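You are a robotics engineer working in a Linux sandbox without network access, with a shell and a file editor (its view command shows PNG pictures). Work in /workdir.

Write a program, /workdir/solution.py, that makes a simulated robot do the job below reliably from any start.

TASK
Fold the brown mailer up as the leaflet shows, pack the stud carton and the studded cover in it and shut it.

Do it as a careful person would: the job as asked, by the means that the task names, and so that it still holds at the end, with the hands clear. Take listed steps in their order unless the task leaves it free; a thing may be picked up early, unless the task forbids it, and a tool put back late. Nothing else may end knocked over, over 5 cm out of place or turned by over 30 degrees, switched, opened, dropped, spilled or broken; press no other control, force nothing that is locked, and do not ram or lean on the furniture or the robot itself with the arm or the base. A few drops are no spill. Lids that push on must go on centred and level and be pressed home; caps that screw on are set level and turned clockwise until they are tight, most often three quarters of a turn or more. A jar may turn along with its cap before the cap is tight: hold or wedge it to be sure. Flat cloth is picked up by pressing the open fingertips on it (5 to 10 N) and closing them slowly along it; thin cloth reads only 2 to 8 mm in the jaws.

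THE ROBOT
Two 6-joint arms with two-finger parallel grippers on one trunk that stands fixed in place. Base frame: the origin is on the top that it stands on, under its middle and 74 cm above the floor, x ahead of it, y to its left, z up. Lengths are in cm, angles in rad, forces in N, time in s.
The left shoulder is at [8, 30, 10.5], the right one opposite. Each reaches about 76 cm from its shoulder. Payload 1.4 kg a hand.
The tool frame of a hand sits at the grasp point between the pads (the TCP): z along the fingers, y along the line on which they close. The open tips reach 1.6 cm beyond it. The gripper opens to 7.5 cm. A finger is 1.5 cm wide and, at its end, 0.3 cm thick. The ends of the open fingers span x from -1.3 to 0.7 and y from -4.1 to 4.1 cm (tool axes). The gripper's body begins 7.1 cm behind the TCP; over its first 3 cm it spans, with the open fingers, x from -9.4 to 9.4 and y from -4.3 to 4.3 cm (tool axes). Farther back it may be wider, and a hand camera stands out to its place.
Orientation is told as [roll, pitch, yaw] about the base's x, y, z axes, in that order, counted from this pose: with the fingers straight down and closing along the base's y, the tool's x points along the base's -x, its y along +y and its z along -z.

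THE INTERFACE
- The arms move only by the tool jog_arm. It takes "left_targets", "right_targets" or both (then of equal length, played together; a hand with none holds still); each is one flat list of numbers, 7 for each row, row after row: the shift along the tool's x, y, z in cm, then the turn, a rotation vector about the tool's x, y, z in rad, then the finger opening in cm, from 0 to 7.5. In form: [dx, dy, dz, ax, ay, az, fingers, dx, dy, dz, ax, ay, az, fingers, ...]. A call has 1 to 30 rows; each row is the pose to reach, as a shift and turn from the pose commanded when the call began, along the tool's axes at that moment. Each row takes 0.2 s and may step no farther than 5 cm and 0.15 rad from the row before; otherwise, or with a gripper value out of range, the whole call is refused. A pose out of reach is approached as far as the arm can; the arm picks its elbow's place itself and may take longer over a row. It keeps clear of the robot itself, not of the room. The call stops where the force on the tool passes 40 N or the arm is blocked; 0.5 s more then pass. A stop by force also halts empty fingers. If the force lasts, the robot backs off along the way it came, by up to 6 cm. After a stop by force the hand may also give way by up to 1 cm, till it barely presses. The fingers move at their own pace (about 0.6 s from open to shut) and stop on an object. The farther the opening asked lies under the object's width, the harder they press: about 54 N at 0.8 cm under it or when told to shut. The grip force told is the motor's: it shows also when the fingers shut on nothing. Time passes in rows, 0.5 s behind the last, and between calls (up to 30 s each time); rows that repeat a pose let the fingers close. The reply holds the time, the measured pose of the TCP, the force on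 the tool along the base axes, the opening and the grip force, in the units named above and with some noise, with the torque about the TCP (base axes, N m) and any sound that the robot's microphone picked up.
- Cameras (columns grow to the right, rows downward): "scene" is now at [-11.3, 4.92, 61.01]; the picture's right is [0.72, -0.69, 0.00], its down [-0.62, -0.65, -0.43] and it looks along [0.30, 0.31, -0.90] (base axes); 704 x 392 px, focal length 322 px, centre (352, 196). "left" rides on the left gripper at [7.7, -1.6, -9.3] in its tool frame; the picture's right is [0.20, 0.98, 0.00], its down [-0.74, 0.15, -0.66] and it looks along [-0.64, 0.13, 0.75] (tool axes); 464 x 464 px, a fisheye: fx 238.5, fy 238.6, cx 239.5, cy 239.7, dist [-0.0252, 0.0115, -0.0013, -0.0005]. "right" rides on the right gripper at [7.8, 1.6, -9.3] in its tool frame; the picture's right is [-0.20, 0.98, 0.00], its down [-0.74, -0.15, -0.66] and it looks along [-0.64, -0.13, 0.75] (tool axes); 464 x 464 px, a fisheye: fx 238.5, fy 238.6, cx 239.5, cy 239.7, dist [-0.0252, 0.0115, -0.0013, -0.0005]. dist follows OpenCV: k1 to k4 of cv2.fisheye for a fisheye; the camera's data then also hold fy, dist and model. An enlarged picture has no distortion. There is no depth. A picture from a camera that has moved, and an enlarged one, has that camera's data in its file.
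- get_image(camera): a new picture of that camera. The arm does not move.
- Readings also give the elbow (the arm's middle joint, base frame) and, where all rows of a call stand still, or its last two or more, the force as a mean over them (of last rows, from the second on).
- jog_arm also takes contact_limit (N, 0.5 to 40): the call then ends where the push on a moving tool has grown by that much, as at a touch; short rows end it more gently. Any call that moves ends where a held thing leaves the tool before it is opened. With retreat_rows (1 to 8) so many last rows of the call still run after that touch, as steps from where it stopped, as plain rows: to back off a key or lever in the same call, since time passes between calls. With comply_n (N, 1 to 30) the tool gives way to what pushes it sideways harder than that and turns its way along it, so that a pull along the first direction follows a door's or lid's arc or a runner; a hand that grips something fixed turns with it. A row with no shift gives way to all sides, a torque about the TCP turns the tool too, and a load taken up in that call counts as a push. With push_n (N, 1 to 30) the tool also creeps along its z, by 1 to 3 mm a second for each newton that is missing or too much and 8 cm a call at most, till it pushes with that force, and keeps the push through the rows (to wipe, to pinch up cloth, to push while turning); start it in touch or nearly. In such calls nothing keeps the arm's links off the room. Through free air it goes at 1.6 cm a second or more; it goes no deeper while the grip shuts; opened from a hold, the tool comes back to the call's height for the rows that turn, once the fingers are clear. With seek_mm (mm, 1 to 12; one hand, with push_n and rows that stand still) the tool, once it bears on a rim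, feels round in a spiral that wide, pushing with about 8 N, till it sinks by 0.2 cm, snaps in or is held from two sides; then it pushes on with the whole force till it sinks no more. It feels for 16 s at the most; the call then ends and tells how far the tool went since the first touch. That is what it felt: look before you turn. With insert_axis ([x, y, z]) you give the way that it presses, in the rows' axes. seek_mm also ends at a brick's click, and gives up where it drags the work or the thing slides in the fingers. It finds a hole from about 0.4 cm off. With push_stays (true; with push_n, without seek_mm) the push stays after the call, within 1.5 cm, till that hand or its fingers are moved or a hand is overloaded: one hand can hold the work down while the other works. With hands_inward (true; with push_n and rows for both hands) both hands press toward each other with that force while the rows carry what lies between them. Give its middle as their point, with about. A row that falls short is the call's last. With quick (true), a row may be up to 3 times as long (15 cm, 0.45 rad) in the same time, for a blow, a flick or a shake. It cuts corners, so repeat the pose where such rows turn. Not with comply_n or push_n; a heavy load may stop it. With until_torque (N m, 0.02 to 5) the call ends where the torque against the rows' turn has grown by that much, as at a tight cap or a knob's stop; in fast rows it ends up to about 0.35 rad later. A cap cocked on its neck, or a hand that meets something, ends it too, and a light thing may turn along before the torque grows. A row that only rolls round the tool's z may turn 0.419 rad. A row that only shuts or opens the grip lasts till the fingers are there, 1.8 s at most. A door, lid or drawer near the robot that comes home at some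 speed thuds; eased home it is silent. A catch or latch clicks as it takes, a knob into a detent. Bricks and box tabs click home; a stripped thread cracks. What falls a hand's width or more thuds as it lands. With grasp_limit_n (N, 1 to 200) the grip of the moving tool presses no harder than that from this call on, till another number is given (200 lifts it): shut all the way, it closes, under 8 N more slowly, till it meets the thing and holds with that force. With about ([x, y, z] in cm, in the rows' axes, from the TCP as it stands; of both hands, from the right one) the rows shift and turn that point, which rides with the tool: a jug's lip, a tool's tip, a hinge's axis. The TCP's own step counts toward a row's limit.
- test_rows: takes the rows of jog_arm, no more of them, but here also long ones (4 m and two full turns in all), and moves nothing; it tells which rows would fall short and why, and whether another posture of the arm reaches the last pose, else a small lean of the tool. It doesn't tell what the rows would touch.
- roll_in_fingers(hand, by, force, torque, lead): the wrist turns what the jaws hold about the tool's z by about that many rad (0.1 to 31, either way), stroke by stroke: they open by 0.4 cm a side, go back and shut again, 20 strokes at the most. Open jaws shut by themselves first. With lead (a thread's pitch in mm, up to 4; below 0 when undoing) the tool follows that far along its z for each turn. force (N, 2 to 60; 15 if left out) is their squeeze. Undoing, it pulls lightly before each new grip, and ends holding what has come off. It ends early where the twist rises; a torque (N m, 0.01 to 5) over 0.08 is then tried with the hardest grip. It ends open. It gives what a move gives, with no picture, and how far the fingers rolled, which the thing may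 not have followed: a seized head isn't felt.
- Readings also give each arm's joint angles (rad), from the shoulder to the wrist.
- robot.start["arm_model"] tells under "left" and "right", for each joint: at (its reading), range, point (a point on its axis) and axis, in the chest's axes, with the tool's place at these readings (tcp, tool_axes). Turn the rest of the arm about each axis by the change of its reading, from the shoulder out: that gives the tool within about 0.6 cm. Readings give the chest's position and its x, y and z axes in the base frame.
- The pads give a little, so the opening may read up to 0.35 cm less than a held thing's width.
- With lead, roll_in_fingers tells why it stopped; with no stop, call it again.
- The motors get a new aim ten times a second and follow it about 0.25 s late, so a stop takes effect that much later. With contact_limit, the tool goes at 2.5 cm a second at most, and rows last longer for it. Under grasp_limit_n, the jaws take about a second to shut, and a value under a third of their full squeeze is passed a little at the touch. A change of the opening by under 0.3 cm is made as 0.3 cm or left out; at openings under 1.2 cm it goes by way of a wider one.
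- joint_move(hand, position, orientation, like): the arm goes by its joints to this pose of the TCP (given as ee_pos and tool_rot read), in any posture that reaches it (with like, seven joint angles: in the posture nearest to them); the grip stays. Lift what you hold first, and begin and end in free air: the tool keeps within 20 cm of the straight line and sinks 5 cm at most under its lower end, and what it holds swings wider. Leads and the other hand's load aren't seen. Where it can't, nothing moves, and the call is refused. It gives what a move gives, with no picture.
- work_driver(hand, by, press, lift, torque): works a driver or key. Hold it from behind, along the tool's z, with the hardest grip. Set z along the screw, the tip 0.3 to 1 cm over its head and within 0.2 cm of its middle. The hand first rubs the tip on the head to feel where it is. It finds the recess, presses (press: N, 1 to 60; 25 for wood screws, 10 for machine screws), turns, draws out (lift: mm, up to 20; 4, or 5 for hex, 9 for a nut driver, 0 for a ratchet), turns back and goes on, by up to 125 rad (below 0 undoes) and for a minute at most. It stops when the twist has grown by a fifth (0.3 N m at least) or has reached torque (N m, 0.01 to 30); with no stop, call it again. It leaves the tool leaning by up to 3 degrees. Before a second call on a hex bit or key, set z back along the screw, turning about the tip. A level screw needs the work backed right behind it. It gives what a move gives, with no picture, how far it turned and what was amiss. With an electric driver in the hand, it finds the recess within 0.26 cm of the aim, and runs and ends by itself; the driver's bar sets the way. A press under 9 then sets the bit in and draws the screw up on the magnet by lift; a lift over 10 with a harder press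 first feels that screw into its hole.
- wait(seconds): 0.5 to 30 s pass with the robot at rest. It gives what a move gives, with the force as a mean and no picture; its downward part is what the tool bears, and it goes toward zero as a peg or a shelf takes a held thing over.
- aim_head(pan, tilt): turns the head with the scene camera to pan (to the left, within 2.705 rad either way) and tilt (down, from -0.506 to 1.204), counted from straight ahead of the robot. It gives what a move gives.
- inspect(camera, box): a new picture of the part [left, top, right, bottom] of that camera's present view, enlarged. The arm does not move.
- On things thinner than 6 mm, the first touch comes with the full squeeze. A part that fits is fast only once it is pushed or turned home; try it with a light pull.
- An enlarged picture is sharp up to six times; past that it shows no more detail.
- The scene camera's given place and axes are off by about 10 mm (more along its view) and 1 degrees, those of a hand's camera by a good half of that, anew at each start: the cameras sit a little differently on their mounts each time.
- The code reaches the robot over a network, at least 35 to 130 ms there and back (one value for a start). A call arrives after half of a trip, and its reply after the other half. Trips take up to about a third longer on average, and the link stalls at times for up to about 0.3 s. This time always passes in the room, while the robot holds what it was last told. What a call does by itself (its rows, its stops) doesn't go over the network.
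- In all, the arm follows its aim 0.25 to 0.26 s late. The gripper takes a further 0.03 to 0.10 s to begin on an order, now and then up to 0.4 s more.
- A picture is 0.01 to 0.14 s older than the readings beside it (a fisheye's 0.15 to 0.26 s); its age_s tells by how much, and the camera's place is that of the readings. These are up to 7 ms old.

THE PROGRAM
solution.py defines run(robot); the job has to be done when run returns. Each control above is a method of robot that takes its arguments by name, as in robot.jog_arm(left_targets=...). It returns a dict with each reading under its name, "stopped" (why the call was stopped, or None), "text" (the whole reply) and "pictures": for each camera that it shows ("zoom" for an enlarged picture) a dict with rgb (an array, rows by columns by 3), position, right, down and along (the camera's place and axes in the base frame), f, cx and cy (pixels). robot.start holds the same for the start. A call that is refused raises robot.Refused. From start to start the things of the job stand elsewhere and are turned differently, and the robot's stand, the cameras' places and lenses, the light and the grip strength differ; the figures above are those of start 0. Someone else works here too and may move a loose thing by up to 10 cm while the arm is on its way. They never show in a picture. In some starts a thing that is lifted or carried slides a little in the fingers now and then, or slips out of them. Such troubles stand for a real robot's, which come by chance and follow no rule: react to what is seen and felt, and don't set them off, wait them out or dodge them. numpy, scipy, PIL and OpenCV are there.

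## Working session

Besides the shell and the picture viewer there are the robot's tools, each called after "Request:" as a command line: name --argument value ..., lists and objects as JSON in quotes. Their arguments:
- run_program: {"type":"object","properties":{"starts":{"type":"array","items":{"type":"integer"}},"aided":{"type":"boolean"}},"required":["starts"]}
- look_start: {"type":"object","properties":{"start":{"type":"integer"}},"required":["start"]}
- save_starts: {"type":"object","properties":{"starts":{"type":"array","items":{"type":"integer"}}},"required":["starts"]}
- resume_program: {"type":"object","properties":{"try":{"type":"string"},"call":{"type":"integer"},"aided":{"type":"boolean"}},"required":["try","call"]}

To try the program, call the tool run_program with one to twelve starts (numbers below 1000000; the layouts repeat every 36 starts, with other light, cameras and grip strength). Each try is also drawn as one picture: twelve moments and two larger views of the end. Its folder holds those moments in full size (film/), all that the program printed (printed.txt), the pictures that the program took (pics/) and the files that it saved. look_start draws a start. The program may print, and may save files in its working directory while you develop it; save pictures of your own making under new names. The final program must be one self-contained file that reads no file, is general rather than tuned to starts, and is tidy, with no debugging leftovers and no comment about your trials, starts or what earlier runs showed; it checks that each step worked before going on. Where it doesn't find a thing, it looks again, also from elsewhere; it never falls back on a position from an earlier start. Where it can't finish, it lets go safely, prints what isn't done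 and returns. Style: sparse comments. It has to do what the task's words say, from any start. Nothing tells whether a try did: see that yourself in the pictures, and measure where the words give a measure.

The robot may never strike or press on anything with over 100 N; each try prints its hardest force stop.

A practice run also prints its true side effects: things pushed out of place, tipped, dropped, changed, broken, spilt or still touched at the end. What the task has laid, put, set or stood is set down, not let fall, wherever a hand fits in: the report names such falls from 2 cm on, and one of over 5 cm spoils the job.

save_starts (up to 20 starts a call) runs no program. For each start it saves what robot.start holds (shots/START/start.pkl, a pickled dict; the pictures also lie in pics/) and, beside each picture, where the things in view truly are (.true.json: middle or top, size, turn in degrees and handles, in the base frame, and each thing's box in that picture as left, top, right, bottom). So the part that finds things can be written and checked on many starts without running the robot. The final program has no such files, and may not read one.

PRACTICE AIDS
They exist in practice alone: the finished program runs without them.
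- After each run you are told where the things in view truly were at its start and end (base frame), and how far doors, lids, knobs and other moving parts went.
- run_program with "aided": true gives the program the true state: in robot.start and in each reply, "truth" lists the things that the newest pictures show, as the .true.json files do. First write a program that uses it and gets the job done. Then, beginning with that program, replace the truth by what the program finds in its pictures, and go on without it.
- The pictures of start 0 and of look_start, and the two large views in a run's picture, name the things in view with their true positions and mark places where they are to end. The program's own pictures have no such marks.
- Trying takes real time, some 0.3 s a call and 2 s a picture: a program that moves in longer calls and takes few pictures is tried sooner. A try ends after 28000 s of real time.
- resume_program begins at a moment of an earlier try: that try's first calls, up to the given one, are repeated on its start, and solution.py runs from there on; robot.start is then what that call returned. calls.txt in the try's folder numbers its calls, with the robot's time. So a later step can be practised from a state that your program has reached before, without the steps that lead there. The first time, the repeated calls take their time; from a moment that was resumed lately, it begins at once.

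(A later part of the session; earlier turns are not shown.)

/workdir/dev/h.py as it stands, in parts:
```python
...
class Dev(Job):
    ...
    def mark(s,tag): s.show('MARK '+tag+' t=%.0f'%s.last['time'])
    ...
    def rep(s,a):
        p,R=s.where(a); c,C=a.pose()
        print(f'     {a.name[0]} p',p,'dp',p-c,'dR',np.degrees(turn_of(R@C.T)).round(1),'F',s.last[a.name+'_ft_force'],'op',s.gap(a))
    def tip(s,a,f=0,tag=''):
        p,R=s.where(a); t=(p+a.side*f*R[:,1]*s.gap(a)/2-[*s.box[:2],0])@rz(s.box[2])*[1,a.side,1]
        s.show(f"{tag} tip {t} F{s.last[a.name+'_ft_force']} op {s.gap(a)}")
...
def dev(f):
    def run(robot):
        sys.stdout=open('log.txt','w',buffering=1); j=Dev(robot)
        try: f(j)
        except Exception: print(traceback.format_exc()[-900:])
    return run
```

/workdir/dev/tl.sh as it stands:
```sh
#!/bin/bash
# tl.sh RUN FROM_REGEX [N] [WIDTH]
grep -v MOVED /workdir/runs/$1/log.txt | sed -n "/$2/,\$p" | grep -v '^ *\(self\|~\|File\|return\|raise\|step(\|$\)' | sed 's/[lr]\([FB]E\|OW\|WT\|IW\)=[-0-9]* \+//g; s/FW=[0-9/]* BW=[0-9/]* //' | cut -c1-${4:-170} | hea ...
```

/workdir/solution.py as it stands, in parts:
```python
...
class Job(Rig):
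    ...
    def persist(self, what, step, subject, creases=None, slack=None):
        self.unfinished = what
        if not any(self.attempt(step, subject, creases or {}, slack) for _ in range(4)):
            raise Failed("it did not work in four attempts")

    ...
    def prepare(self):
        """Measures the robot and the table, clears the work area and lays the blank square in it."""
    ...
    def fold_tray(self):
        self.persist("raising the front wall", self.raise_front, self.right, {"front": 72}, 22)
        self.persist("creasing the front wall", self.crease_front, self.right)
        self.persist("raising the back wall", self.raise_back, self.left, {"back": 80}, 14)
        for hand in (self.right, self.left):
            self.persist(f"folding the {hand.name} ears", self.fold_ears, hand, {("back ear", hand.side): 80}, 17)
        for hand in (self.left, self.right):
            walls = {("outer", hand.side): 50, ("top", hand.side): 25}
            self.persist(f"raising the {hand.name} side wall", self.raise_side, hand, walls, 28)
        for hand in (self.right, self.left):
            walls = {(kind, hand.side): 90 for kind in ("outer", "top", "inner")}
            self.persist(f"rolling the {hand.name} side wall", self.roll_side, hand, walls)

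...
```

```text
truly, at the start (base frame, cm): brown mailer middle [22.5, -15.7, 0.2], turned 58.0 degrees; stud carton middle [29.9, 26.7, 1.0], turned 173.0 degrees; brown mailer inside top [22.2, -15.5, 0.3], turned 58.0 degrees; studded cover middle [15.9, 19.3, 0.9], turned -136.0 degrees; brown mailer front wall middle [30.3, -20.6, 0.2], turned to 0.0 degrees (shut 90.0, open 0.0); brown mailer left front ear middle [23.3, -31.7, 0.2], turned to -0.0 degrees (shut 90.0, open 0.0); brown mailer right front ear middle [37.2, -9.2, 0.2], turned to -0.0 degrees (shut 90.0, open 0.0); brown mailer left outer wall middle [15.2, -27.5, 0.2], turned to 0.0 degrees (shut 90.0, open 0.0); brown mailer left wall top middle [13.4, -30.4, 0.2], turned to 0.0 degrees (shut 90.0, open 0.0); brown mailer right outer wall middle [29.8, -3.9, 0.2], turned to 0.0 degrees (shut 90.0, open 0.0); brown mailer right inner wall middle [33.4, 1.8, 0.2], turned to 0.0 degrees (shut 90.0, open 0.0); brown mailer right wall top middle [31.6, -1.0, 0.2], turned to 0.0 degrees (shut 90.0, open 0.0); brown mailer back wall middle [14.7, -10.9, 0.2], turned to -0.0 degrees (shut 90.0, open 0.0); brown mailer left back ear middle [7.8, -22.2, 0.2], turned to 0.0 degrees (shut 90.0, open 0.0); brown mailer right back ear middle [21.8, 0.3, 0.2], turned to 0.0 degrees (shut 90.0, open 0.0); brown mailer right lid wing middle [13.2, 4.1, 0.2], turned to 0.0 degrees (shut 90.0, open 0.0)
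truly, at the end (base frame, cm): brown mailer middle [24.2, -4.2, 0.2], turned -72.0 degrees; studded cover middle [24.2, -0.2, 1.2], turned -161.0 degrees; brown mailer right wall top middle [27.5, -14.2, 6.3], turned to 79.6 degrees (shut 90.0, open 0.0); brown mailer right outer wall middle [27.6, -14.5, 3.2], turned to 89.6 degrees (shut 90.0, open 0.0); brown mailer right inner wall middle [27.4, -13.8, 3.4], turned to 99.7 degrees (shut 90.0, open 0.0); brown mailer left wall top middle [20.9, 5.8, 6.3], turned to 84.0 degrees (shut 90.0, open 0.0); brown mailer left outer wall middle [20.8, 6.1, 3.2], turned to 89.6 degrees (shut 90.0, open 0.0); brown mailer left inner wall middle [21.0, 5.4, 3.3], turned to 95.3 degrees (shut 90.0, open 0.0); brown mailer front wall middle [18.3, -6.1, 3.2], turned to 89.1 degrees (shut 90.0, open 0.0); brown mailer left lid wing middle [21.1, 5.0, 3.8], turned to 89.8 degrees (shut 90.0, open 0.0); brown mailer lid middle [24.2, -4.2, 6.0], turned to 91.0 degrees (shut 90.0, open 0.0)
truly, parts that move: brown mailer front wall turns from 90 (shut) to 0 (open) degrees: 0 at the start, -0.8 to 141.5 on the way, 89.1 at the end; brown mailer left front ear turns from 90 (shut) to 0 (open) degrees: -0 at the start, -11.1 to 146.1 on the way, 89.5 at the end; brown mailer right front ear turns from 90 (shut) to 0 (open) degrees: -0 at the start, -11.1 to 136.9 on the way, 89.5 at the end; brown mailer left outer wall turns from 90 (shut) to 0 (open) degrees: 0 at the start, -7.4 to 94.1 on the way, 89.6 at the end; brown mailer left wall top turns from 90 (shut) to 0 (open) degrees: 0 at the start, 0 to 99.6 on the way, 84 at the end; brown mailer right outer wall turns from 90 (shut) to 0 (open) degrees: 0 at the start, -0.1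 to 93 on the way, 89.6 at the end; brown mailer right inner wall turns from 90 (shut) to 0 (open) degrees: 0 at the start, 0 to 105.9 on the way, 99.7 at the end; brown mailer right wall top turns from 90 (shut) to 0 (open) degrees: 0 at the start, 0 to 99.1 on the way, 79.6 at the end
The mailer is folded, packed and shut.

start 3047: the program ran to its end; ended at 1140 s after 571 calls; force stops 0; side effects: none; picture: runs/107_start3047/film.png
truly, at the start (base frame, cm): brown mailer middle [24.5, 21.9, 0.2], turned 123.0 degrees; stud carton middle [28.5, 60.8, 1.0], turned -171.0 degrees; brown mailer inside top [24.2, 21.6, 0.3], turned 123.0 degrees; studded cover middle [2.6, 64.3, 0.9], turned 138.0 degrees; brown mailer front wall middle [32.2, 26.8, 0.2], turned to 0.0 degrees (shut 90.0, open 0.0); brown mailer left front ear middle [39.3, 15.6, 0.2], turned to -0.0 degrees (shut 90.0, open 0.0); brown mailer right front ear middle [25.0, 37.9, 0.2], turned to -0.0 degrees (shut 90.0, open 0.0); brown mailer left outer wall middle [32.0, 10.2, 0.2], turned to 0.0 degrees (shut 90.0, open 0.0); brown mailer left wall top middle [33.8, 7.3, 0.2], turned to 0.0 degrees (shut 90.0, open 0.0); brown mailer right outer wall middle [17.0, 33.6, 0.2], turned to 0.0 degrees (shut 90.0, open 0.0); brown mailer left inner wall middle [35.6, 4.5, 0.2], turned to 0.0 degrees (shut 90.0, open 0.0); brown mailer right wall top middle [15.2, 36.4, 0.2], turned to 0.0 degrees (shut 90.0, open 0.0); brown mailer back wall middle [16.7, 16.9, 0.2], turned to -0.0 degrees (shut 90.0, open 0.0); brown mailer right inner wall middle [13.4, 39.2, 0.2], turned to 0.0 degrees (shut 90.0, open 0.0); brown mailer left back ear middle [24.0, 5.8, 0.2], turned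 to 0.0 degrees (shut 90.0, open 0.0); brown mailer right back ear middle [9.7, 28.1, 0.2], turned to 0.0 degrees (shut 90.0, open 0.0)
truly, at the end (base frame, cm): brown mailer middle [24.4, -4.7, 0.2], turned -72.0 degrees; studded cover middle [24.1, -0.5, 1.2], turned 18.0 degrees; brown mailer right wall top middle [27.7, -14.7, 6.3], turned to 79.0 degrees (shut 90.0, open 0.0); brown mailer right outer wall middle [27.8, -15.0, 3.2], turned to 89.6 degrees (shut 90.0, open 0.0); brown mailer right inner wall middle [27.6, -14.3, 3.4], turned to 100.2 degrees (shut 90.0, open 0.0); brown mailer left wall top middle [21.2, 5.3, 6.3], turned to 81.8 degrees (shut 90.0, open 0.0); brown mailer front wall middle [18.6, -6.6, 3.2], turned to 89.2 degrees (shut 90.0, open 0.0); brown mailer left outer wall middle [21.1, 5.6, 3.2], turned to 89.6 degrees (shut 90.0, open 0.0); brown mailer lid middle [24.5, -4.7, 6.0], turned to 90.9 degrees (shut 90.0, open 0.0); brown mailer left inner wall middle [21.3, 5.0, 3.3], turned to 97.5 degrees (shut 90.0, open 0.0); brown mailer left lid wing middle [21.4, 4.5, 3.8], turned to 90.7 degrees (shut 90.0, open 0.0); brown mailer back wall middle [30.2, -2.8, 3.2], turned to 91.2 degrees (shut 90.0, open 0.0); leaflet middle [-15.8, 30.3, 13.3], turned 89.0 degrees
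truly, parts that move: brown mailer front wall turns from 90 (shut) to 0 (open) degrees: 0 at the start, -0.2 to 139.8 on the way, 89.2 at the end; brown mailer left front ear turns from 90 (shut) to 0 (open) degrees: -0 at the start, -7.5 to 141.7 on the way, 89.5 at the end; brown mailer right front ear turns from 90 (shut) to 0 (open) degrees: -0 at the start, -7.5 to 142.7 on the way, 89.5 at the end; brown mailer left outer wall turns from 90 (shut) to 0 (open) degrees: 0 at the start, -0.5 to 94.3 on the way, 89.6 at the end; brown mailer left wall top turns from 90 (shut) to 0 (open) degrees: 0 at the start, 0 to 99.3 on the way, 81.8 at the end; brown mailer right outer wall turns from 90 (shut) to 0 (open) degrees: 0 at the start, -0.1 to 94 on the way, 89.6 at the end; brown mailer left inner wall turns from 90 (shut) to 0 (open) degrees: 0 at the start, 0 to 109.7 on the way, 97.5 at the end; brown mailer right wall top turns from 90 (shut) to 0 (open) degrees: 0 at the start, 0 to 97.5 on the way, 79 at the end
The mailer is folded, packed and shut.

start 3050: the program ran to its end; ended at 1214 s after 576 calls; force stops 0; side effects: none; picture: runs/107_start3050/film.png
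truly, at the start (base frame, cm): brown mailer middle [26.4, -22.0, 0.2], turned 127.0 degrees; stud carton middle [25.6, 30.4, 1.0], turned 88.0 degrees; brown mailer inside top [26.1, -22.2, 0.3], turned 127.0 degrees; studded cover middle [14.8, 20.1, 0.9], turned 20.0 degrees; brown mailer left front ear middle [41.6, -27.2, 0.2], turned to -0.0 degrees (shut 90.0, open 0.0); brown mailer left outer wall middle [34.8, -33.1, 0.2], turned to 0.0 degrees (shut 90.0, open 0.0); brown mailer left wall top middle [36.8, -35.9, 0.2], turned to 0.0 degrees (shut 90.0, open 0.0); brown mailer left inner wall middle [38.8, -38.5, 0.2], turned to 0.0 degrees (shut 90.0, open 0.0); brown mailer front wall middle [33.8, -16.5, 0.2], turned to 0.0 degrees (shut 90.0, open 0.0); brown mailer left back ear middle [27.1, -38.0, 0.2], turned to 0.0 degrees (shut 90.0, open 0.0); brown mailer back wall middle [19.0, -27.5, 0.2], turned to -0.0 degrees (shut 90.0, open 0.0); brown mailer left lid wing middle [18.9, -42.6, 0.2], turned to 0.0 degrees (shut 90.0, open 0.0); brown mailer right front ear middle [25.8, -6.0, 0.2], turned to -0.0 degrees (shut 90.0, open 0.0); brown mailer lid middle [11.8, -32.9, 0.2], turned to -0.0 degrees (shut 90.0, open 0.0); brown mailer right outer wall middle [18.1, -10.9, 0.2], turned to 0.0 degrees (shut 90.0, open 0.0); brown mailer right back ear middle [11.2, -16.8, 0.2], turned to 0.0 degrees (shut 90.0, open 0.0)
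truly, at the end (base frame, cm): brown mailer middle [24.5, -3.9, 0.2], turned -71.0 degrees; studded cover middle [23.9, 0.0, 1.2], turned -160.0 degrees; brown mailer right wall top middle [27.9, -13.8, 6.3], turned to 79.1 degrees (shut 90.0, open 0.0); brown mailer right outer wall middle [28.0, -14.1, 3.2], turned to 89.6 degrees (shut 90.0, open 0.0); brown mailer right inner wall middle [27.8, -13.5, 3.4], turned to 100.1 degrees (shut 90.0, open 0.0); brown mailer left wall top middle [21.1, 6.1, 6.3], turned to 79.5 degrees (shut 90.0, open 0.0); brown mailer left outer wall middle [21.0, 6.4, 3.2], turned to 89.6 degrees (shut 90.0, open 0.0); brown mailer front wall middle [18.7, -5.9, 3.2], turned to 89.1 degrees (shut 90.0, open 0.0); brown mailer lid middle [24.6, -3.9, 6.0], turned to 91.0 degrees (shut 90.0, open 0.0); brown mailer left lid wing middle [21.4, 5.3, 3.8], turned to 90.7 degrees (shut 90.0, open 0.0)
truly, parts that move: brown mailer left front ear turns from 90 (shut) to 0 (open) degrees: -0 at the start, -6.7 to 142.7 on the way, 89.5 at the end; brown mailer left outer wall turns from 90 (shut) to 0 (open) degrees: 0 at the start, -0.5 to 93.8 on the way, 89.6 at the end; brown mailer left wall top turns from 90 (shut) to 0 (open) degrees: 0 at the start, -0.1 to 99.5 on the way, 79.5 at the end; brown mailer left inner wall turns from 90 (shut) to 0 (open) degrees: 0 at the start, -0.1 to 108.9 on the way, 99.7 at the end; brown mailer front wall turns from 90 (shut) to 0 (open) degrees: 0 at the start, 0 to 139.5 on the way, 89.1 at the end; brown mailer left back ear turns from 90 (shut) to 0 (open) degrees: 0 at the start, -21.2 to 141.1 on the way, 89.6 at the end; brown mailer back wall turns from 90 (shut) to 0 (open) degrees: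 -0 at the start, -0.9 to 137.5 on the way, 91.2 at the end; brown mailer left lid wing turns from 90 (shut) to 0 (open) degrees: 0 at the start, 0 to 154.4 on the way, 90.7 at the end
The mailer is folded, packed and shut.

start 3053: the program ran to its end; ended at 1227 s after 614 calls; force stops 0; side effects: none; picture: runs/107_start3053/film.png
truly, at the start (base frame, cm): brown mailer middle [25.3, -25.6, 0.2], turned 101.0 degrees; stud carton middle [30.6, 15.2, 1.0], turned -111.0 degrees; brown mailer inside top [24.9, -25.7, 0.3], turned 101.0 degrees; studded cover middle [27.7, 29.9, 0.9], turned -13.0 degrees; brown mailer front wall middle [34.3, -23.9, 0.2], turned to 0.0 degrees (shut 90.0, open 0.0); brown mailer left front ear middle [36.6, -37.0, 0.2], turned to -0.0 degrees (shut 90.0, open 0.0); brown mailer left outer wall middle [27.8, -39.3, 0.2], turned to 0.0 degrees (shut 90.0, open 0.0); brown mailer left wall top middle [28.4, -42.6, 0.2], turned to 0.0 degrees (shut 90.0, open 0.0); brown mailer left inner wall middle [29.0, -45.9, 0.2], turned to 0.0 degrees (shut 90.0, open 0.0); brown mailer right front ear middle [31.8, -11.0, 0.2], turned to -0.0 degrees (shut 90.0, open 0.0); brown mailer left back ear middle [18.8, -40.3, 0.2], turned to 0.0 degrees (shut 90.0, open 0.0); brown mailer back wall middle [16.2, -27.3, 0.2], turned to -0.0 degrees (shut 90.0, open 0.0); brown mailer right outer wall middle [22.7, -12.0, 0.2], turned to 0.0 degrees (shut 90.0, open 0.0); brown mailer right wall top middle [22.1, -8.6, 0.2], turned to 0.0 degrees (shut 90.0, open 0.0); brown mailer right back ear middle [13.9, -14.3, 0.2], turned to 0.0 degrees (shut 90.0, open 0.0); brown mailer right inner wall middle [21.5, -5.4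, 0.2], turned to 0.0 degrees (shut 90.0, open 0.0)
truly, at the end (base frame, cm): brown mailer middle [24.4, -4.4, 0.2], turned -71.0 degrees; studded cover middle [24.2, -0.5, 1.2], turned 18.0 degrees; brown mailer right wall top middle [27.8, -14.3, 6.3], turned to 80.3 degrees (shut 90.0, open 0.0); brown mailer right outer wall middle [27.9, -14.7, 3.2], turned to 89.6 degrees (shut 90.0, open 0.0); brown mailer right inner wall middle [27.7, -14.0, 3.4], turned to 99.0 degrees (shut 90.0, open 0.0); brown mailer left wall top middle [21.0, 5.6, 6.3], turned to 79.7 degrees (shut 90.0, open 0.0); brown mailer left outer wall middle [20.9, 5.9, 3.2], turned to 89.6 degrees (shut 90.0, open 0.0); brown mailer front wall middle [18.5, -6.4, 3.2], turned to 89.2 degrees (shut 90.0, open 0.0); brown mailer left inner wall middle [21.1, 5.2, 3.4], turned to 99.5 degrees (shut 90.0, open 0.0); brown mailer lid middle [24.4, -4.4, 6.0], turned to 91.0 degrees (shut 90.0, open 0.0); brown mailer left lid wing middle [21.3, 4.8, 3.8], turned to 91.3 degrees (shut 90.0, open 0.0); felt dauber middle [21.0, 87.0, 3.2], turned 90.0 degrees; felt dauber middle [13.0, 87.0, 3.2], turned 90.0 degrees
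truly, parts that move: brown mailer front wall turns from 90 (shut) to 0 (open) degrees: 0 at the start, 0 to 140.5 on the way, 89.2 at the end; brown mailer left front ear turns from 90 (shut) to 0 (open) degrees: -0 at the start, -9 to 144.9 on the way, 89.5 at the end; brown mailer left outer wall turns from 90 (shut) to 0 (open) degrees: 0 at the start, -0.4 to 94.5 on the way, 89.6 at the end; brown mailer left wall top turns from 90 (shut) to 0 (open) degrees: 0 at the start, -0.1 to 99.5 on the way, 79.7 at the end; brown mailer left inner wall turns from 90 (shut) to 0 (open) degrees: 0 at the start, 0 to 107.8 on the way, 99.5 at the end; brown mailer right front ear turns from 90 (shut) to 0 (open) degrees: -0 at the start, -9 to 136.7 on the way, 89.5 at the end; brown mailer left back ear turns from 90 (shut) to 0 (open) degrees: 0 at the start, -21.7 to 145.4 on the way, 89.6 at the end; brown mailer back wall turns from 90 (shut) to 0 (open) degrees: -0 at the start, -1.7 to 138.8 on the way, 91.2 at the end
The mailer is folded, packed and shut.

start 3056: the program ran to its end; ended at 1164 s after 581 calls; force stops 0; side effects: none; picture: runs/107_start3056/film.png
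truly, at the start (base frame, cm): brown mailer middle [23.8, 21.7, 0.2], turned 62.0 degrees; stud carton middle [16.9, 56.7, 1.0], turned -139.0 degrees; brown mailer inside top [23.4, 21.8, 0.3], turned 62.0 degrees; studded cover middle [2.5, 56.3, 0.9], turned -2.0 degrees; brown mailer right front ear middle [38.0, 29.1, 0.2], turned to -0.0 degrees (shut 90.0, open 0.0); brown mailer right outer wall middle [30.3, 33.9, 0.2], turned to 0.0 degrees (shut 90.0, open 0.0); brown mailer right wall top middle [31.9, 36.9, 0.2], turned to 0.0 degrees (shut 90.0, open 0.0); brown mailer right inner wall middle [33.5, 39.9, 0.2], turned to 0.0 degrees (shut 90.0, open 0.0); brown mailer front wall middle [31.9, 17.3, 0.2], turned to 0.0 degrees (shut 90.0, open 0.0); brown mailer right back ear middle [22.0, 37.6, 0.2], turned to 0.0 degrees (shut 90.0, open 0.0); brown mailer back wall middle [15.7, 26.0, 0.2], turned to -0.0 degrees (shut 90.0, open 0.0); brown mailer left front ear middle [25.6, 5.7, 0.2], turned to -0.0 degrees (shut 90.0, open 0.0); brown mailer right lid wing middle [13.2, 40.8, 0.2], turned to 0.0 degrees (shut 90.0, open 0.0); brown mailer left outer wall middle [17.3, 9.4, 0.2], turned to 0.0 degrees (shut 90.0, open 0.0); brown mailer lid middle [7.7, 30.2, 0.2], turned to -0.0 degrees (shut 90.0, open 0.0); brown mailer left wall top middle [15.7, 6.4, 0.2], turned to 0.0 degrees (shut 90.0, open 0.0)
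truly, at the end (base frame, cm): brown mailer middle [24.4, -4.3, 0.2], turned -71.0 degrees; studded cover middle [23.6, -0.1, 1.2], turned -160.0 degrees; brown mailer right wall top middle [27.9, -14.3, 6.3], turned to 79.7 degrees (shut 90.0, open 0.0); brown mailer right outer wall middle [28.0, -14.6, 3.2], turned to 89.6 degrees (shut 90.0, open 0.0); brown mailer right inner wall middle [27.7, -13.9, 3.4], turned to 99.6 degrees (shut 90.0, open 0.0); brown mailer left wall top middle [21.0, 5.6, 6.3], turned to 80.5 degrees (shut 90.0, open 0.0); brown mailer front wall middle [18.6, -6.4, 3.2], turned to 89.2 degrees (shut 90.0, open 0.0); brown mailer left outer wall middle [20.9, 5.9, 3.2], turned to 89.6 degrees (shut 90.0, open 0.0); brown mailer lid middle [24.5, -4.3, 6.0], turned to 90.9 degrees (shut 90.0, open 0.0); brown mailer left inner wall middle [21.1, 5.2, 3.4], turned to 98.8 degrees (shut 90.0, open 0.0); brown mailer left lid wing middle [21.3, 4.9, 3.8], turned to 89.5 degrees (shut 90.0, open 0.0)
truly, parts that move: brown mailer right front ear turns from 90 (shut) to 0 (open) degrees: -0 at the start, -12.5 to 151.2 on the way, 89.5 at the end; brown mailer right outer wall turns from 90 (shut) to 0 (open) degrees: 0 at the start, -0.2 to 93.6 on the way, 89.6 at the end; brown mailer right wall top turns from 90 (shut) to 0 (open) degrees: 0 at the start, 0 to 98.5 on the way, 79.7 at the end; brown mailer right inner wall turns from 90 (shut) to 0 (open) degrees: 0 at the start, 0 to 111.9 on the way, 99.6 at the end; brown mailer front wall turns from 90 (shut) to 0 (open) degrees: 0 at the start, -0.1 to 142.1 on the way, 89.2 at the end; brown mailer right back ear turns from 90 (shut) to 0 (open) degrees: 0 at the start, -1.1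 to 142.4 on the way, 89.6 at the end; brown mailer back wall turns from 90 (shut) to 0 (open) degrees: -0 at the start, -0.4 to 138.2 on the way, 91.2 at the end; brown mailer left front ear turns from 90 (shut) to 0 (open) degrees: -0 at the start, -12.5 to 142.6 on the way, 89.5 at the end
The mailer is folded, packed and shut.

start 3059: the program ran to its end; ended at 1163 s after 556 calls; force stops 0; side effects: none; picture: runs/107_start3059/film.png
truly, at the start (base frame, cm): brown mailer middle [19.5, 10.8, 0.2], turned 74.0 degrees; stud carton middle [11.7, 67.2, 1.0], turned -95.0 degrees; brown mailer inside top [19.1, 11.0, 0.3], turned 74.0 degrees; studded cover middle [17.1, 43.5, 0.9], turned -65.0 degrees; brown mailer left front ear middle [24.5, -4.4, 0.2], turned to -0.0 degrees (shut 90.0, open 0.0); brown mailer left inner wall middle [13.7, -9.0, 0.2], turned to 0.0 degrees (shut 90.0, open 0.0); brown mailer right inner wall middle [25.2, 30.6, 0.2], turned to 0.0 degrees (shut 90.0, open 0.0); brown mailer left wall top middle [14.6, -5.8, 0.2], turned to 0.0 degrees (shut 90.0, open 0.0); brown mailer left outer wall middle [15.6, -2.5, 0.2], turned to 0.0 degrees (shut 90.0, open 0.0); brown mailer right wall top middle [24.3, 27.4, 0.2], turned to 0.0 degrees (shut 90.0, open 0.0); brown mailer right back ear middle [14.5, 26.1, 0.2], turned to 0.0 degrees (shut 90.0, open 0.0); brown mailer right lid wing middle [5.2, 27.5, 0.2], turned to 0.0 degrees (shut 90.0, open 0.0); brown mailer front wall middle [28.3, 8.3, 0.2], turned to 0.0 degrees (shut 90.0, open 0.0); brown mailer right outer wall middle [23.4, 24.2, 0.2], turned to 0.0 degrees (shut 90.0, open 0.0)
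truly, at the end (base frame, cm): brown mailer middle [24.5, -4.2, 0.2], turned -71.0 degrees; studded cover middle [24.7, -0.3, 1.2], turned -160.0 degrees; brown mailer right wall top middle [28.0, -14.2, 6.3], turned to 80.2 degrees (shut 90.0, open 0.0); brown mailer right outer wall middle [28.1, -14.5, 3.2], turned to 89.6 degrees (shut 90.0, open 0.0); brown mailer right inner wall middle [27.8, -13.8, 3.4], turned to 99.0 degrees (shut 90.0, open 0.0); brown mailer left wall top middle [21.1, 5.7, 6.3], turned to 80.7 degrees (shut 90.0, open 0.0); brown mailer front wall middle [18.7, -6.3, 3.2], turned to 89.1 degrees (shut 90.0, open 0.0); brown mailer left outer wall middle [21.0, 6.0, 3.2], turned to 89.6 degrees (shut 90.0, open 0.0); brown mailer lid middle [24.5, -4.2, 6.0], turned to 91.0 degrees (shut 90.0, open 0.0); brown mailer left inner wall middle [21.2, 5.3, 3.4], turned to 98.5 degrees (shut 90.0, open 0.0); brown mailer left lid wing middle [21.4, 4.9, 3.8], turned to 91.4 degrees (shut 90.0, open 0.0)
truly, parts that move: brown mailer left front ear turns from 90 (shut) to 0 (open) degrees: -0 at the start, -11.2 to 141.5 on the way, 89.5 at the end; brown mailer left inner wall turns from 90 (shut) to 0 (open) degrees: 0 at the start, 0 to 102.5 on the way, 98.5 at the end; brown mailer right inner wall turns from 90 (shut) to 0 (open) degrees: 0 at the start, 0 to 106.8 on the way, 99 at the end; brown mailer left wall top turns from 90 (shut) to 0 (open) degrees: 0 at the start, -0.5 to 99.5 on the way, 80.7 at the end; brown mailer left outer wall turns from 90 (shut) to 0 (open) degrees: 0 at the start, -6 to 94.2 on the way, 89.6 at the end; brown mailer right wall top turns from 90 (shut) to 0 (open) degrees: 0 at the start, 0 to 98.8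 on the way, 80.2 at the end; brown mailer right back ear turns from 90 (shut) to 0 (open) degrees: 0 at the start, -1.2 to 144.1 on the way, 89.6 at the end; brown mailer right lid wing turns from 90 (shut) to 0 (open) degrees: 0 at the start, -17.2 to 155.1 on the way, 91.3 at the end
The mailer is folded, packed and shut.
```

View /workdir/runs/107_start3035/film.png

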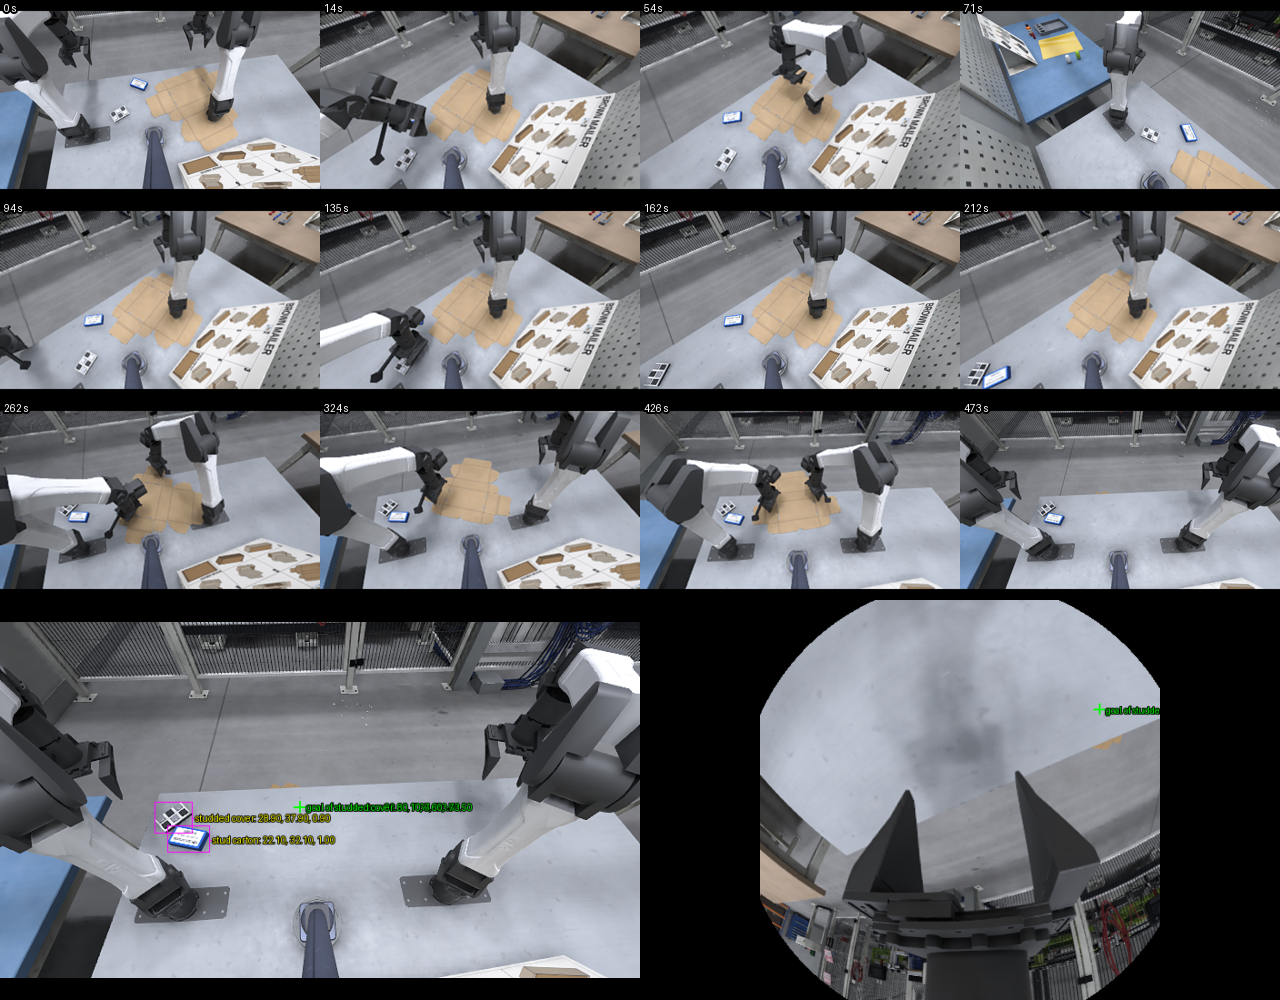

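```bash
cd /workdir && tail -n 95 runs/107_start3035/calls.txt | cut -c1-200 | sed 's/ s jog_arm/j/; s/ s / /' | tr '\n' ';'; echo; ls runs/107_start3035/pics | grep png | tail -n 24 | tr '\n' ' '
```

```text
175 307.8j;176 309.0j;177 310.6j;178 312.1j;179 312.9j;180 314.7j;181 317.9j;182 320.8j;183 320.9 inspect;184 324.3j;185 326.9j;186 329.1j;187 330.1j;188 331.4j;189 332.6j;190 333.4j;191 335.0j;192 338.7j;193 341.9j;194 342.0 inspect;195 342.3 inspect;196 343.7 aim_head;197 343.8 get_image;198 348.0j;199 349.1 wait;200 349.2 get_image;201 352.3j;202 353.4 wait;203 353.5 get_image;204 355.7j;205 356.8 wait;206 356.9 get_image;207 359.2j;208 360.3 wait;209 360.4 get_image;210 363.5j;211 364.6 wait;212 364.8 get_image;213 368.6j;214 369.8 wait;215 369.9 get_image;216 373.1j;217 374.4 wait;218 374.6 get_image;219 378.4j;220 384.1j;221 385.2 wait;222 385.3 get_image;223 387.8j;224 388.9 wait;225 389.0 get_image;226 391.9j;227 393.0 wait;228 393.1 get_image;229 395.7j;230 396.8 wait;231 396.9 get_image;232 399.8j;233 400.9 wait;234 401.1 get_image;235 403.4j;236 404.5 wait;237 404.6 get_image;238 407.4j;239 408.6 wait;240 408.6 get_image;241 413.1j;242 413.2 inspect;243 414.4 inspect;244 417.6j;245 420.4j;246 422.6j;247 423.9j;248 425.2j;249 426.0j;250 427.6j;251 430.7j;252 433.7j;253 433.8 inspect;254 438.4j;255 443.5j;256 443.6 inspect;257 445.1j;258 449.0j;259 451.4j;260 453.6j;261 456.1j;262 457.0j;263 458.8j;264 463.0j;265 464.1j;266 465.8j;267 467.4j;268 472.4j;269 472.5 inspect;
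201_zoom.png 213_zoom.png 226_zoom.png 227_zoom.png 229_scene.png 232_left.png 235_left.png 238_left.png 241_left.png 245_left.png 248_left.png 251_left.png 256_right.png 259_right.png 262_right.png 265_right.png 268_right.png 272_right.png 275_right.png 277_zoom.png 278_zoom.png 289_zoom.png 292_zoom.png 306_zoom.png 
```

```bash
cd /workdir && python - <<'E'
import cv2,numpy as np
d='runs/107_start3035/pics/'
cv2.imwrite('dev/tmp.png',np.hstack([cv2.imread(d+f'{n}_zoom.png')[:,130:570] for n in (278,292)]))
E
grep -n "def raise_front" -A42 src/50_fold.py; grep -h "MARK table" runs/09[3-9]*/log.txt runs/10*/log.txt -H | sed 's/.*start\([0-9]*\).*table \[\([^]]*\)\].*/\1 \2/' | awk '{print $1%36, $1, $2}' | sort -k3 -n | head -16 | tr '\n' ';'
```

```text
9:    def raise_front(self, hand):
10-        """Tips the blank over the table's edge to get hold of the front wall, and stands that wall up."""
11-        def wall(angle, opening=0.0, shift=(0, 0, 0), step=1.0):
12-            p, *rest = self.clasp(hand, "front", (-8.6, 6.5), -30, {"front": angle}, opening, step)
13-            return p + rz(self.box[2]) @ shift, *rest
14-
15-        def flap(z, step=2.5):
16-            return self.on(helper, (27, 1, z), upright(50, 45, 145), 0, step)
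17-
18-        helper = self.other(hand)
19-        self.square_blank(vec(*between(self.table[0], {34: (25.2, 0.7, 12), 42: (29.7, -1, 3), 48: (33, -1, 0)})))
20-        dip = np.interp(self.table[0] - self.box[0], (9, 18), (4, 2.8)) * (1 - self.folds.get("front", 0) / 45)
21-        self.mark("square")
22-        self.approach({helper: flap(4), hand: wall(66, OPEN, (-5.9, 0, 1.6))})
23-        self.go({hand: [wall(66, OPEN, (-5.9, 0, -1.55))], helper: [flap(1)]})
24-        self.go({helper: [flap(-dip, 0.3)]})
25-        self.show("tipped")
26-        self.go({hand: [wall(50, OPEN, (-1.7, 0, -1.1), 0.6), wall(42, OPEN, (-0.7, 0, -1), 0.5)]})
27-        self.tip(hand, -1, "in")
28-        self.go({hand: [wall(42, 3, (-0.7, 0, -1), 0.5), wall(42, 1.8, (-0.7, 0, -0.7), 0.5)]}, hold=1)
29-        self.go({hand: [wall(42, 0, (-0.7, 0, 0), 0.5)], helper: [flap(0, 0.6), flap(5)]}, hold=2)
30-        self.tip(hand, 0, "gripped")
31-        self.check_grip(hand)
32-        self.rest(helper)
33-        way = [wall(angle) for angle in (55, 70, 85)]
34-        self.box = FRONT_PLACE
35-        self.go({hand: way + [wall(angle) for angle in (100, 115, 130, 140)]})
36-        self.call("wait", seconds=6)
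37-        self.tip(hand, 0, "over")
38-        self.go({hand: [wall(120), wall(100), wall(80, shift=(0, 0, -1))]})
39-        self.note_grip(hand)
40-        self.folds["front"] = 70
41-        self.let_go(hand)
42-
43-    def crease_front(self, hand):
44-        """Bends the front wall far over, so that it springs back upright."""
45-        self.bring(hand, FRONT_PLACE)
46-        self.box = FRONT_PLACE
47-        self.go({hand: [self.holding(hand, by=0.2 * UP, pitch=pitch) for pitch in (15, 30, 45, 58)]})
48-        self.call("wait", seconds=6)
49-        self.tip(hand, 0, "over")
50-        self.go({hand: [self.holding(hand, pitch=pitch) for pitch in (35, 15, 0)]})
51-        self.check_grip(hand)
20 128 36.31;22 130 37.;28 136 37.;28 172 37.;28 172 37.;3 147 37.;0 144 37.69;1 109 37.69;10 118 37.69;10 154 37.69;11 119 37.69;13 121 37.69;19 127 37.69;24 1032 37.69;24 168 37.69;25 133 37.69;
```

View /workdir/dev/tmp.png

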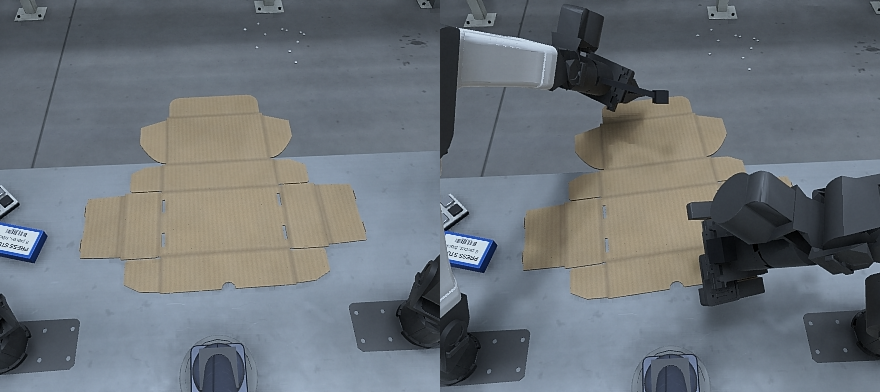

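```bash
cd /workdir && cat > dev/s_front.py <<'E'
import sys; sys.path.insert(0,'/workdir/dev')
from h import *
def main(j):
    snap=j.snap; j.snap=lambda *a,**k:None
    if j.n==0: j.prepare()
    j.mark('FRONT')
    go=Dev.go
    def g(s,w,*a,**k):
        try: go(s,w,*a,**k)
        finally:
            s.tip(s.right,-1,'>'); s.rep(s.left); s.rep(s.right)
    Dev.go=g
    j.persist("raising the front wall", j.raise_front, j.right, {"front": 72}, 22); j.mark('done')
run=dev(main)
E
cp dev/s_front.py solution.py
```

```text
(no output)
```

Request:
run_program --starts '[3035]' --aided true

```text
start 3035: the program ran to its end; ended at 484 s after 279 calls; force stops 0; side effects: spares box on the floor; picture: runs/108_start3035/film.png
truly, at the start (base frame, cm): brown mailer middle [21.0, -22.4, 0.2], turned 105.0 degrees; stud carton middle [29.8, 4.1, 1.0], turned -123.0 degrees; brown mailer inside top [20.6, -22.5, 0.3], turned 105.0 degrees; studded cover middle [14.4, 15.2, 0.9], turned 114.0 degrees; brown mailer left front ear middle [33.1, -32.9, 0.2], turned to -0.0 degrees (shut 90.0, open 0.0); brown mailer front wall middle [29.9, -20.1, 0.2], turned to 0.0 degrees (shut 90.0, open 0.0); brown mailer left outer wall middle [24.5, -35.8, 0.2], turned to 0.0 degrees (shut 90.0, open 0.0); brown mailer left wall top middle [25.4, -39.1, 0.2], turned to 0.0 degrees (shut 90.0, open 0.0); brown mailer left inner wall middle [26.2, -42.3, 0.2], turned to 0.0 degrees (shut 90.0, open 0.0); brown mailer left back ear middle [15.6, -37.5, 0.2], turned to 0.0 degrees (shut 90.0, open 0.0); brown mailer right front ear middle [26.4, -7.3, 0.2], turned to -0.0 degrees (shut 90.0, open 0.0); brown mailer back wall middle [12.1, -24.7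, 0.2], turned to -0.0 degrees (shut 90.0, open 0.0); brown mailer right outer wall middle [17.5, -8.9, 0.2], turned to 0.0 degrees (shut 90.0, open 0.0); brown mailer right wall top middle [16.6, -5.7, 0.2], turned to 0.0 degrees (shut 90.0, open 0.0); brown mailer left lid wing middle [6.3, -38.6, 0.2], turned to 0.0 degrees (shut 90.0, open 0.0); brown mailer right back ear middle [8.9, -11.9, 0.2], turned to 0.0 degrees (shut 90.0, open 0.0)
truly, at the end (base frame, cm): brown mailer middle [86.1, -4.6, -73.3], turned -141.0 degrees; stud carton middle [23.2, 32.4, 1.0], turned 120.0 degrees; brown mailer inside top [85.9, -4.3, -73.5], turned -141.0 degrees; studded cover middle [29.5, 37.8, 0.9], turned 135.0 degrees
truly, parts that move: brown mailer left front ear turns from 90 (shut) to 0 (open) degrees: -0 at the start, -0.2 to 0.1 on the way, 0 at the end; brown mailer front wall turns from 90 (shut) to 0 (open) degrees: 0 at the start, -0.1 to 33.4 on the way, 15.9 at the end; brown mailer left outer wall turns from 90 (shut) to 0 (open) degrees: 0 at the start, -5.3 to 0.1 on the way, -0.5 at the end; brown mailer left wall top turns from 90 (shut) to 0 (open) degrees: 0 at the start, -0.3 to 0.2 on the way, 0.2 at the end; brown mailer left inner wall turns from 90 (shut) to 0 (open) degrees: 0 at the start, 0 to 0.1 on the way, 0.1 at the end; brown mailer left back ear turns from 90 (shut) to 0 (open) degrees: 0 at the start, 0 to 0.1 on the way, 0.1 at the end; brown mailer right front ear turns from 90 (shut) to 0 (open) degrees: -0 at the start, -0.1 to 0.6 on the way, 0.6 at the end; brown mailer back wall turns from 90 (shut) to 0 (open) degrees: -0 at the start, -0.8 to 3.5 on the way, 0.5 at the end
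```

```bash
cd /workdir && cp dev/final_v2.py solution.py; grep "MARK table" runs/108_start3035/log.txt; bash dev/tl.sh 108_start3035 "MARK square" 44 190
```

```text
[77] MARK table [38.38 42.62] t=122 box [  21.   -22.4 -165. ]  
[264] MARK square t=446 box [26.8 -0.3  7. ]  
[267] LOOK 0.019 err [ 0.34 -0.65 -0.7 ] moved [ 0.08 -0.12  0.38]  0.2s
[268] > tip [-13.16   6.53   0.53] F[1.0, -2.0, -1.2] op 7.49 box [26.8 -0.3  7. ]  
     l p [53.93  3.12  1.12] dp [0.12 0.16 0.12] dR [-0.3 -0.1  0.3] F [0.7, -0.2, 1.1] op 0.0
     r p [18.05 -8.31  2.04] dp [-0.11 -0.02 -0.32] dR [-0.5  0.2  0.2] F [1.0, -2.0, -1.2] op 7.49
[269] > tip [-13.14   6.49   0.55] F[1.3, -1.7, 0.7] op 7.49 box [27.1 -0.3  7. ] tilt 11 LID=-2
     l p [53.97  3.01 -3.48] dp [0.16 0.06 0.21] dR [-0.4 -0.5  0.2] F [0.0, 0.1, 2.1] op 0.0
     r p [18.06 -8.26  2.07] dp [-0.1   0.02 -0.3 ] dR [-0.4  0.1  0.2] F [1.3, -1.7, 0.7] op 7.49
[269] tipped box [27.1 -0.3  7. ] tilt 11 LID=-2
[270] > tip [-8.8   6.51  0.63] F[1.3, 0.2, 2.1] op 7.49 box [27.1 -0.3  7. ] tilt 11 LID=-2
     l p [53.97  3.01 -3.48] dp [0.16 0.06 0.21] dR [-0.4 -0.5  0.2] F [0.9, -0.7, 2.3] op 0.0
     r p [21.49 -7.92  3.39] dp [-0.11  0.01 -0.18] dR [-0.6  0.4  0. ] F [1.3, 0.2, 2.1] op 7.49
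[270] in tip [-8.8   6.51  0.63] F[1.3, 0.2, 2.1] op 7.49 box [27.1 -0.3  7. ] tilt 11 LID=-2
   [271] STOP stopped in row 8 (right hand): the held thing left the tool; the commanded pose is now the measured one
[272] > tip [-8.29  6.12  1.87] F[1.2, 2.2, 1.5] op 1.73 box [27.  -0.2  6. ] tilt 9 FW=12 LID=-4
     l p [54.    3.   -3.44] dp [0.2  0.04 0.25] dR [-0.5 -0.5  0.2] F [0.0, -0.5, 0.1] op 0.0
     r p [20.   -7.73  2.53] dp [0.3  0.39 0.77] dR [ 1.2 -1.5 -0.4] F [1.2, 2.2, 1.5] op 1.73
   [273] TXT ["right hand out of reach, approached as far as the arm can: row 7 (row 7: the arm would meet the robot's body; short by 0.3 cm and 0.0 rad)"]
   [274] TXT ["right hand out of reach, approached as far as the arm can: row 1 (row 1: the arm would meet the robot's body; short by 1.2 cm and 0.052 rad)"]
[274] > tip [-8.26  6.32  2.3 ] F[2.1, 0.7, 0.6] op 0.22 box [26.1 -0.5  5. ] tilt 7 LID=-2
     l p [54.16  2.78  3.32] dp [0. 0. 0.] dR [0. 0. 0.] F [0.0, 0.0, -1.8] op 0.0
     r p [19.56 -7.96  2.38] dp [0. 0. 0.] dR [0. 0. 0.] F [2.1, 0.7, 0.6] op 0.22
[274] FAILED  in rows.items()}, hold, **options)
sol.Failed: a move ended early (out of reach)
[275] > tip [-8.26  6.32  2.3 ] F[0.8, 2.3, 1.8] op 0.22 box [26.1 -0.5  5. ] tilt 7 LID=-2
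     l p [50.37  4.62  9.12] dp [ 0.01 -0.24  0.65] dR [-0.1 -0.8 -0.4] F [3.3, -1.0, -0.2] op 3.0
     r p [19.56 -7.96  2.38] dp [0. 0. 0.] dR [0. 0. 0.] F [0.8, 2.3, 1.8] op 0.22
[277] > tip [-9.58  6.53  5.47] F[-1.4, -1.5, -3.3] op 3.02 box [26.6 -0.5  6. ] tilt 14 FW=16 LID=-2
     l p [26.11 46.14 13.5 ] dp [0.02 0.03 0.1 ] dR [-0.  -0.1 -0.1] F [0.0, -0.5, -1.7] op 7.5
     r p [19.23 -8.22  6.57] dp [-0.33 -0.23 -0.78] dR [-0.4  2.2  0.1] F [-1.4, -1.5, -3.3] op 3.02
   [278] TXT ['heard: thud']
kdir/dev/sol.py", line 1560, in persist
    if not any(self.attempt(step, subject, creases or {}, slack) for _ in range(4)):
    if not any(self.attempt(step, subject, creases or {}, slack) for _ in range(4)):
    b0,f0=s.box.copy(),dict(s.folds); t=time.process_time(); m=super().look(*g); v,c=s.__dict__.pop('seen')
sol.Failed: the mailer is out of sight
```

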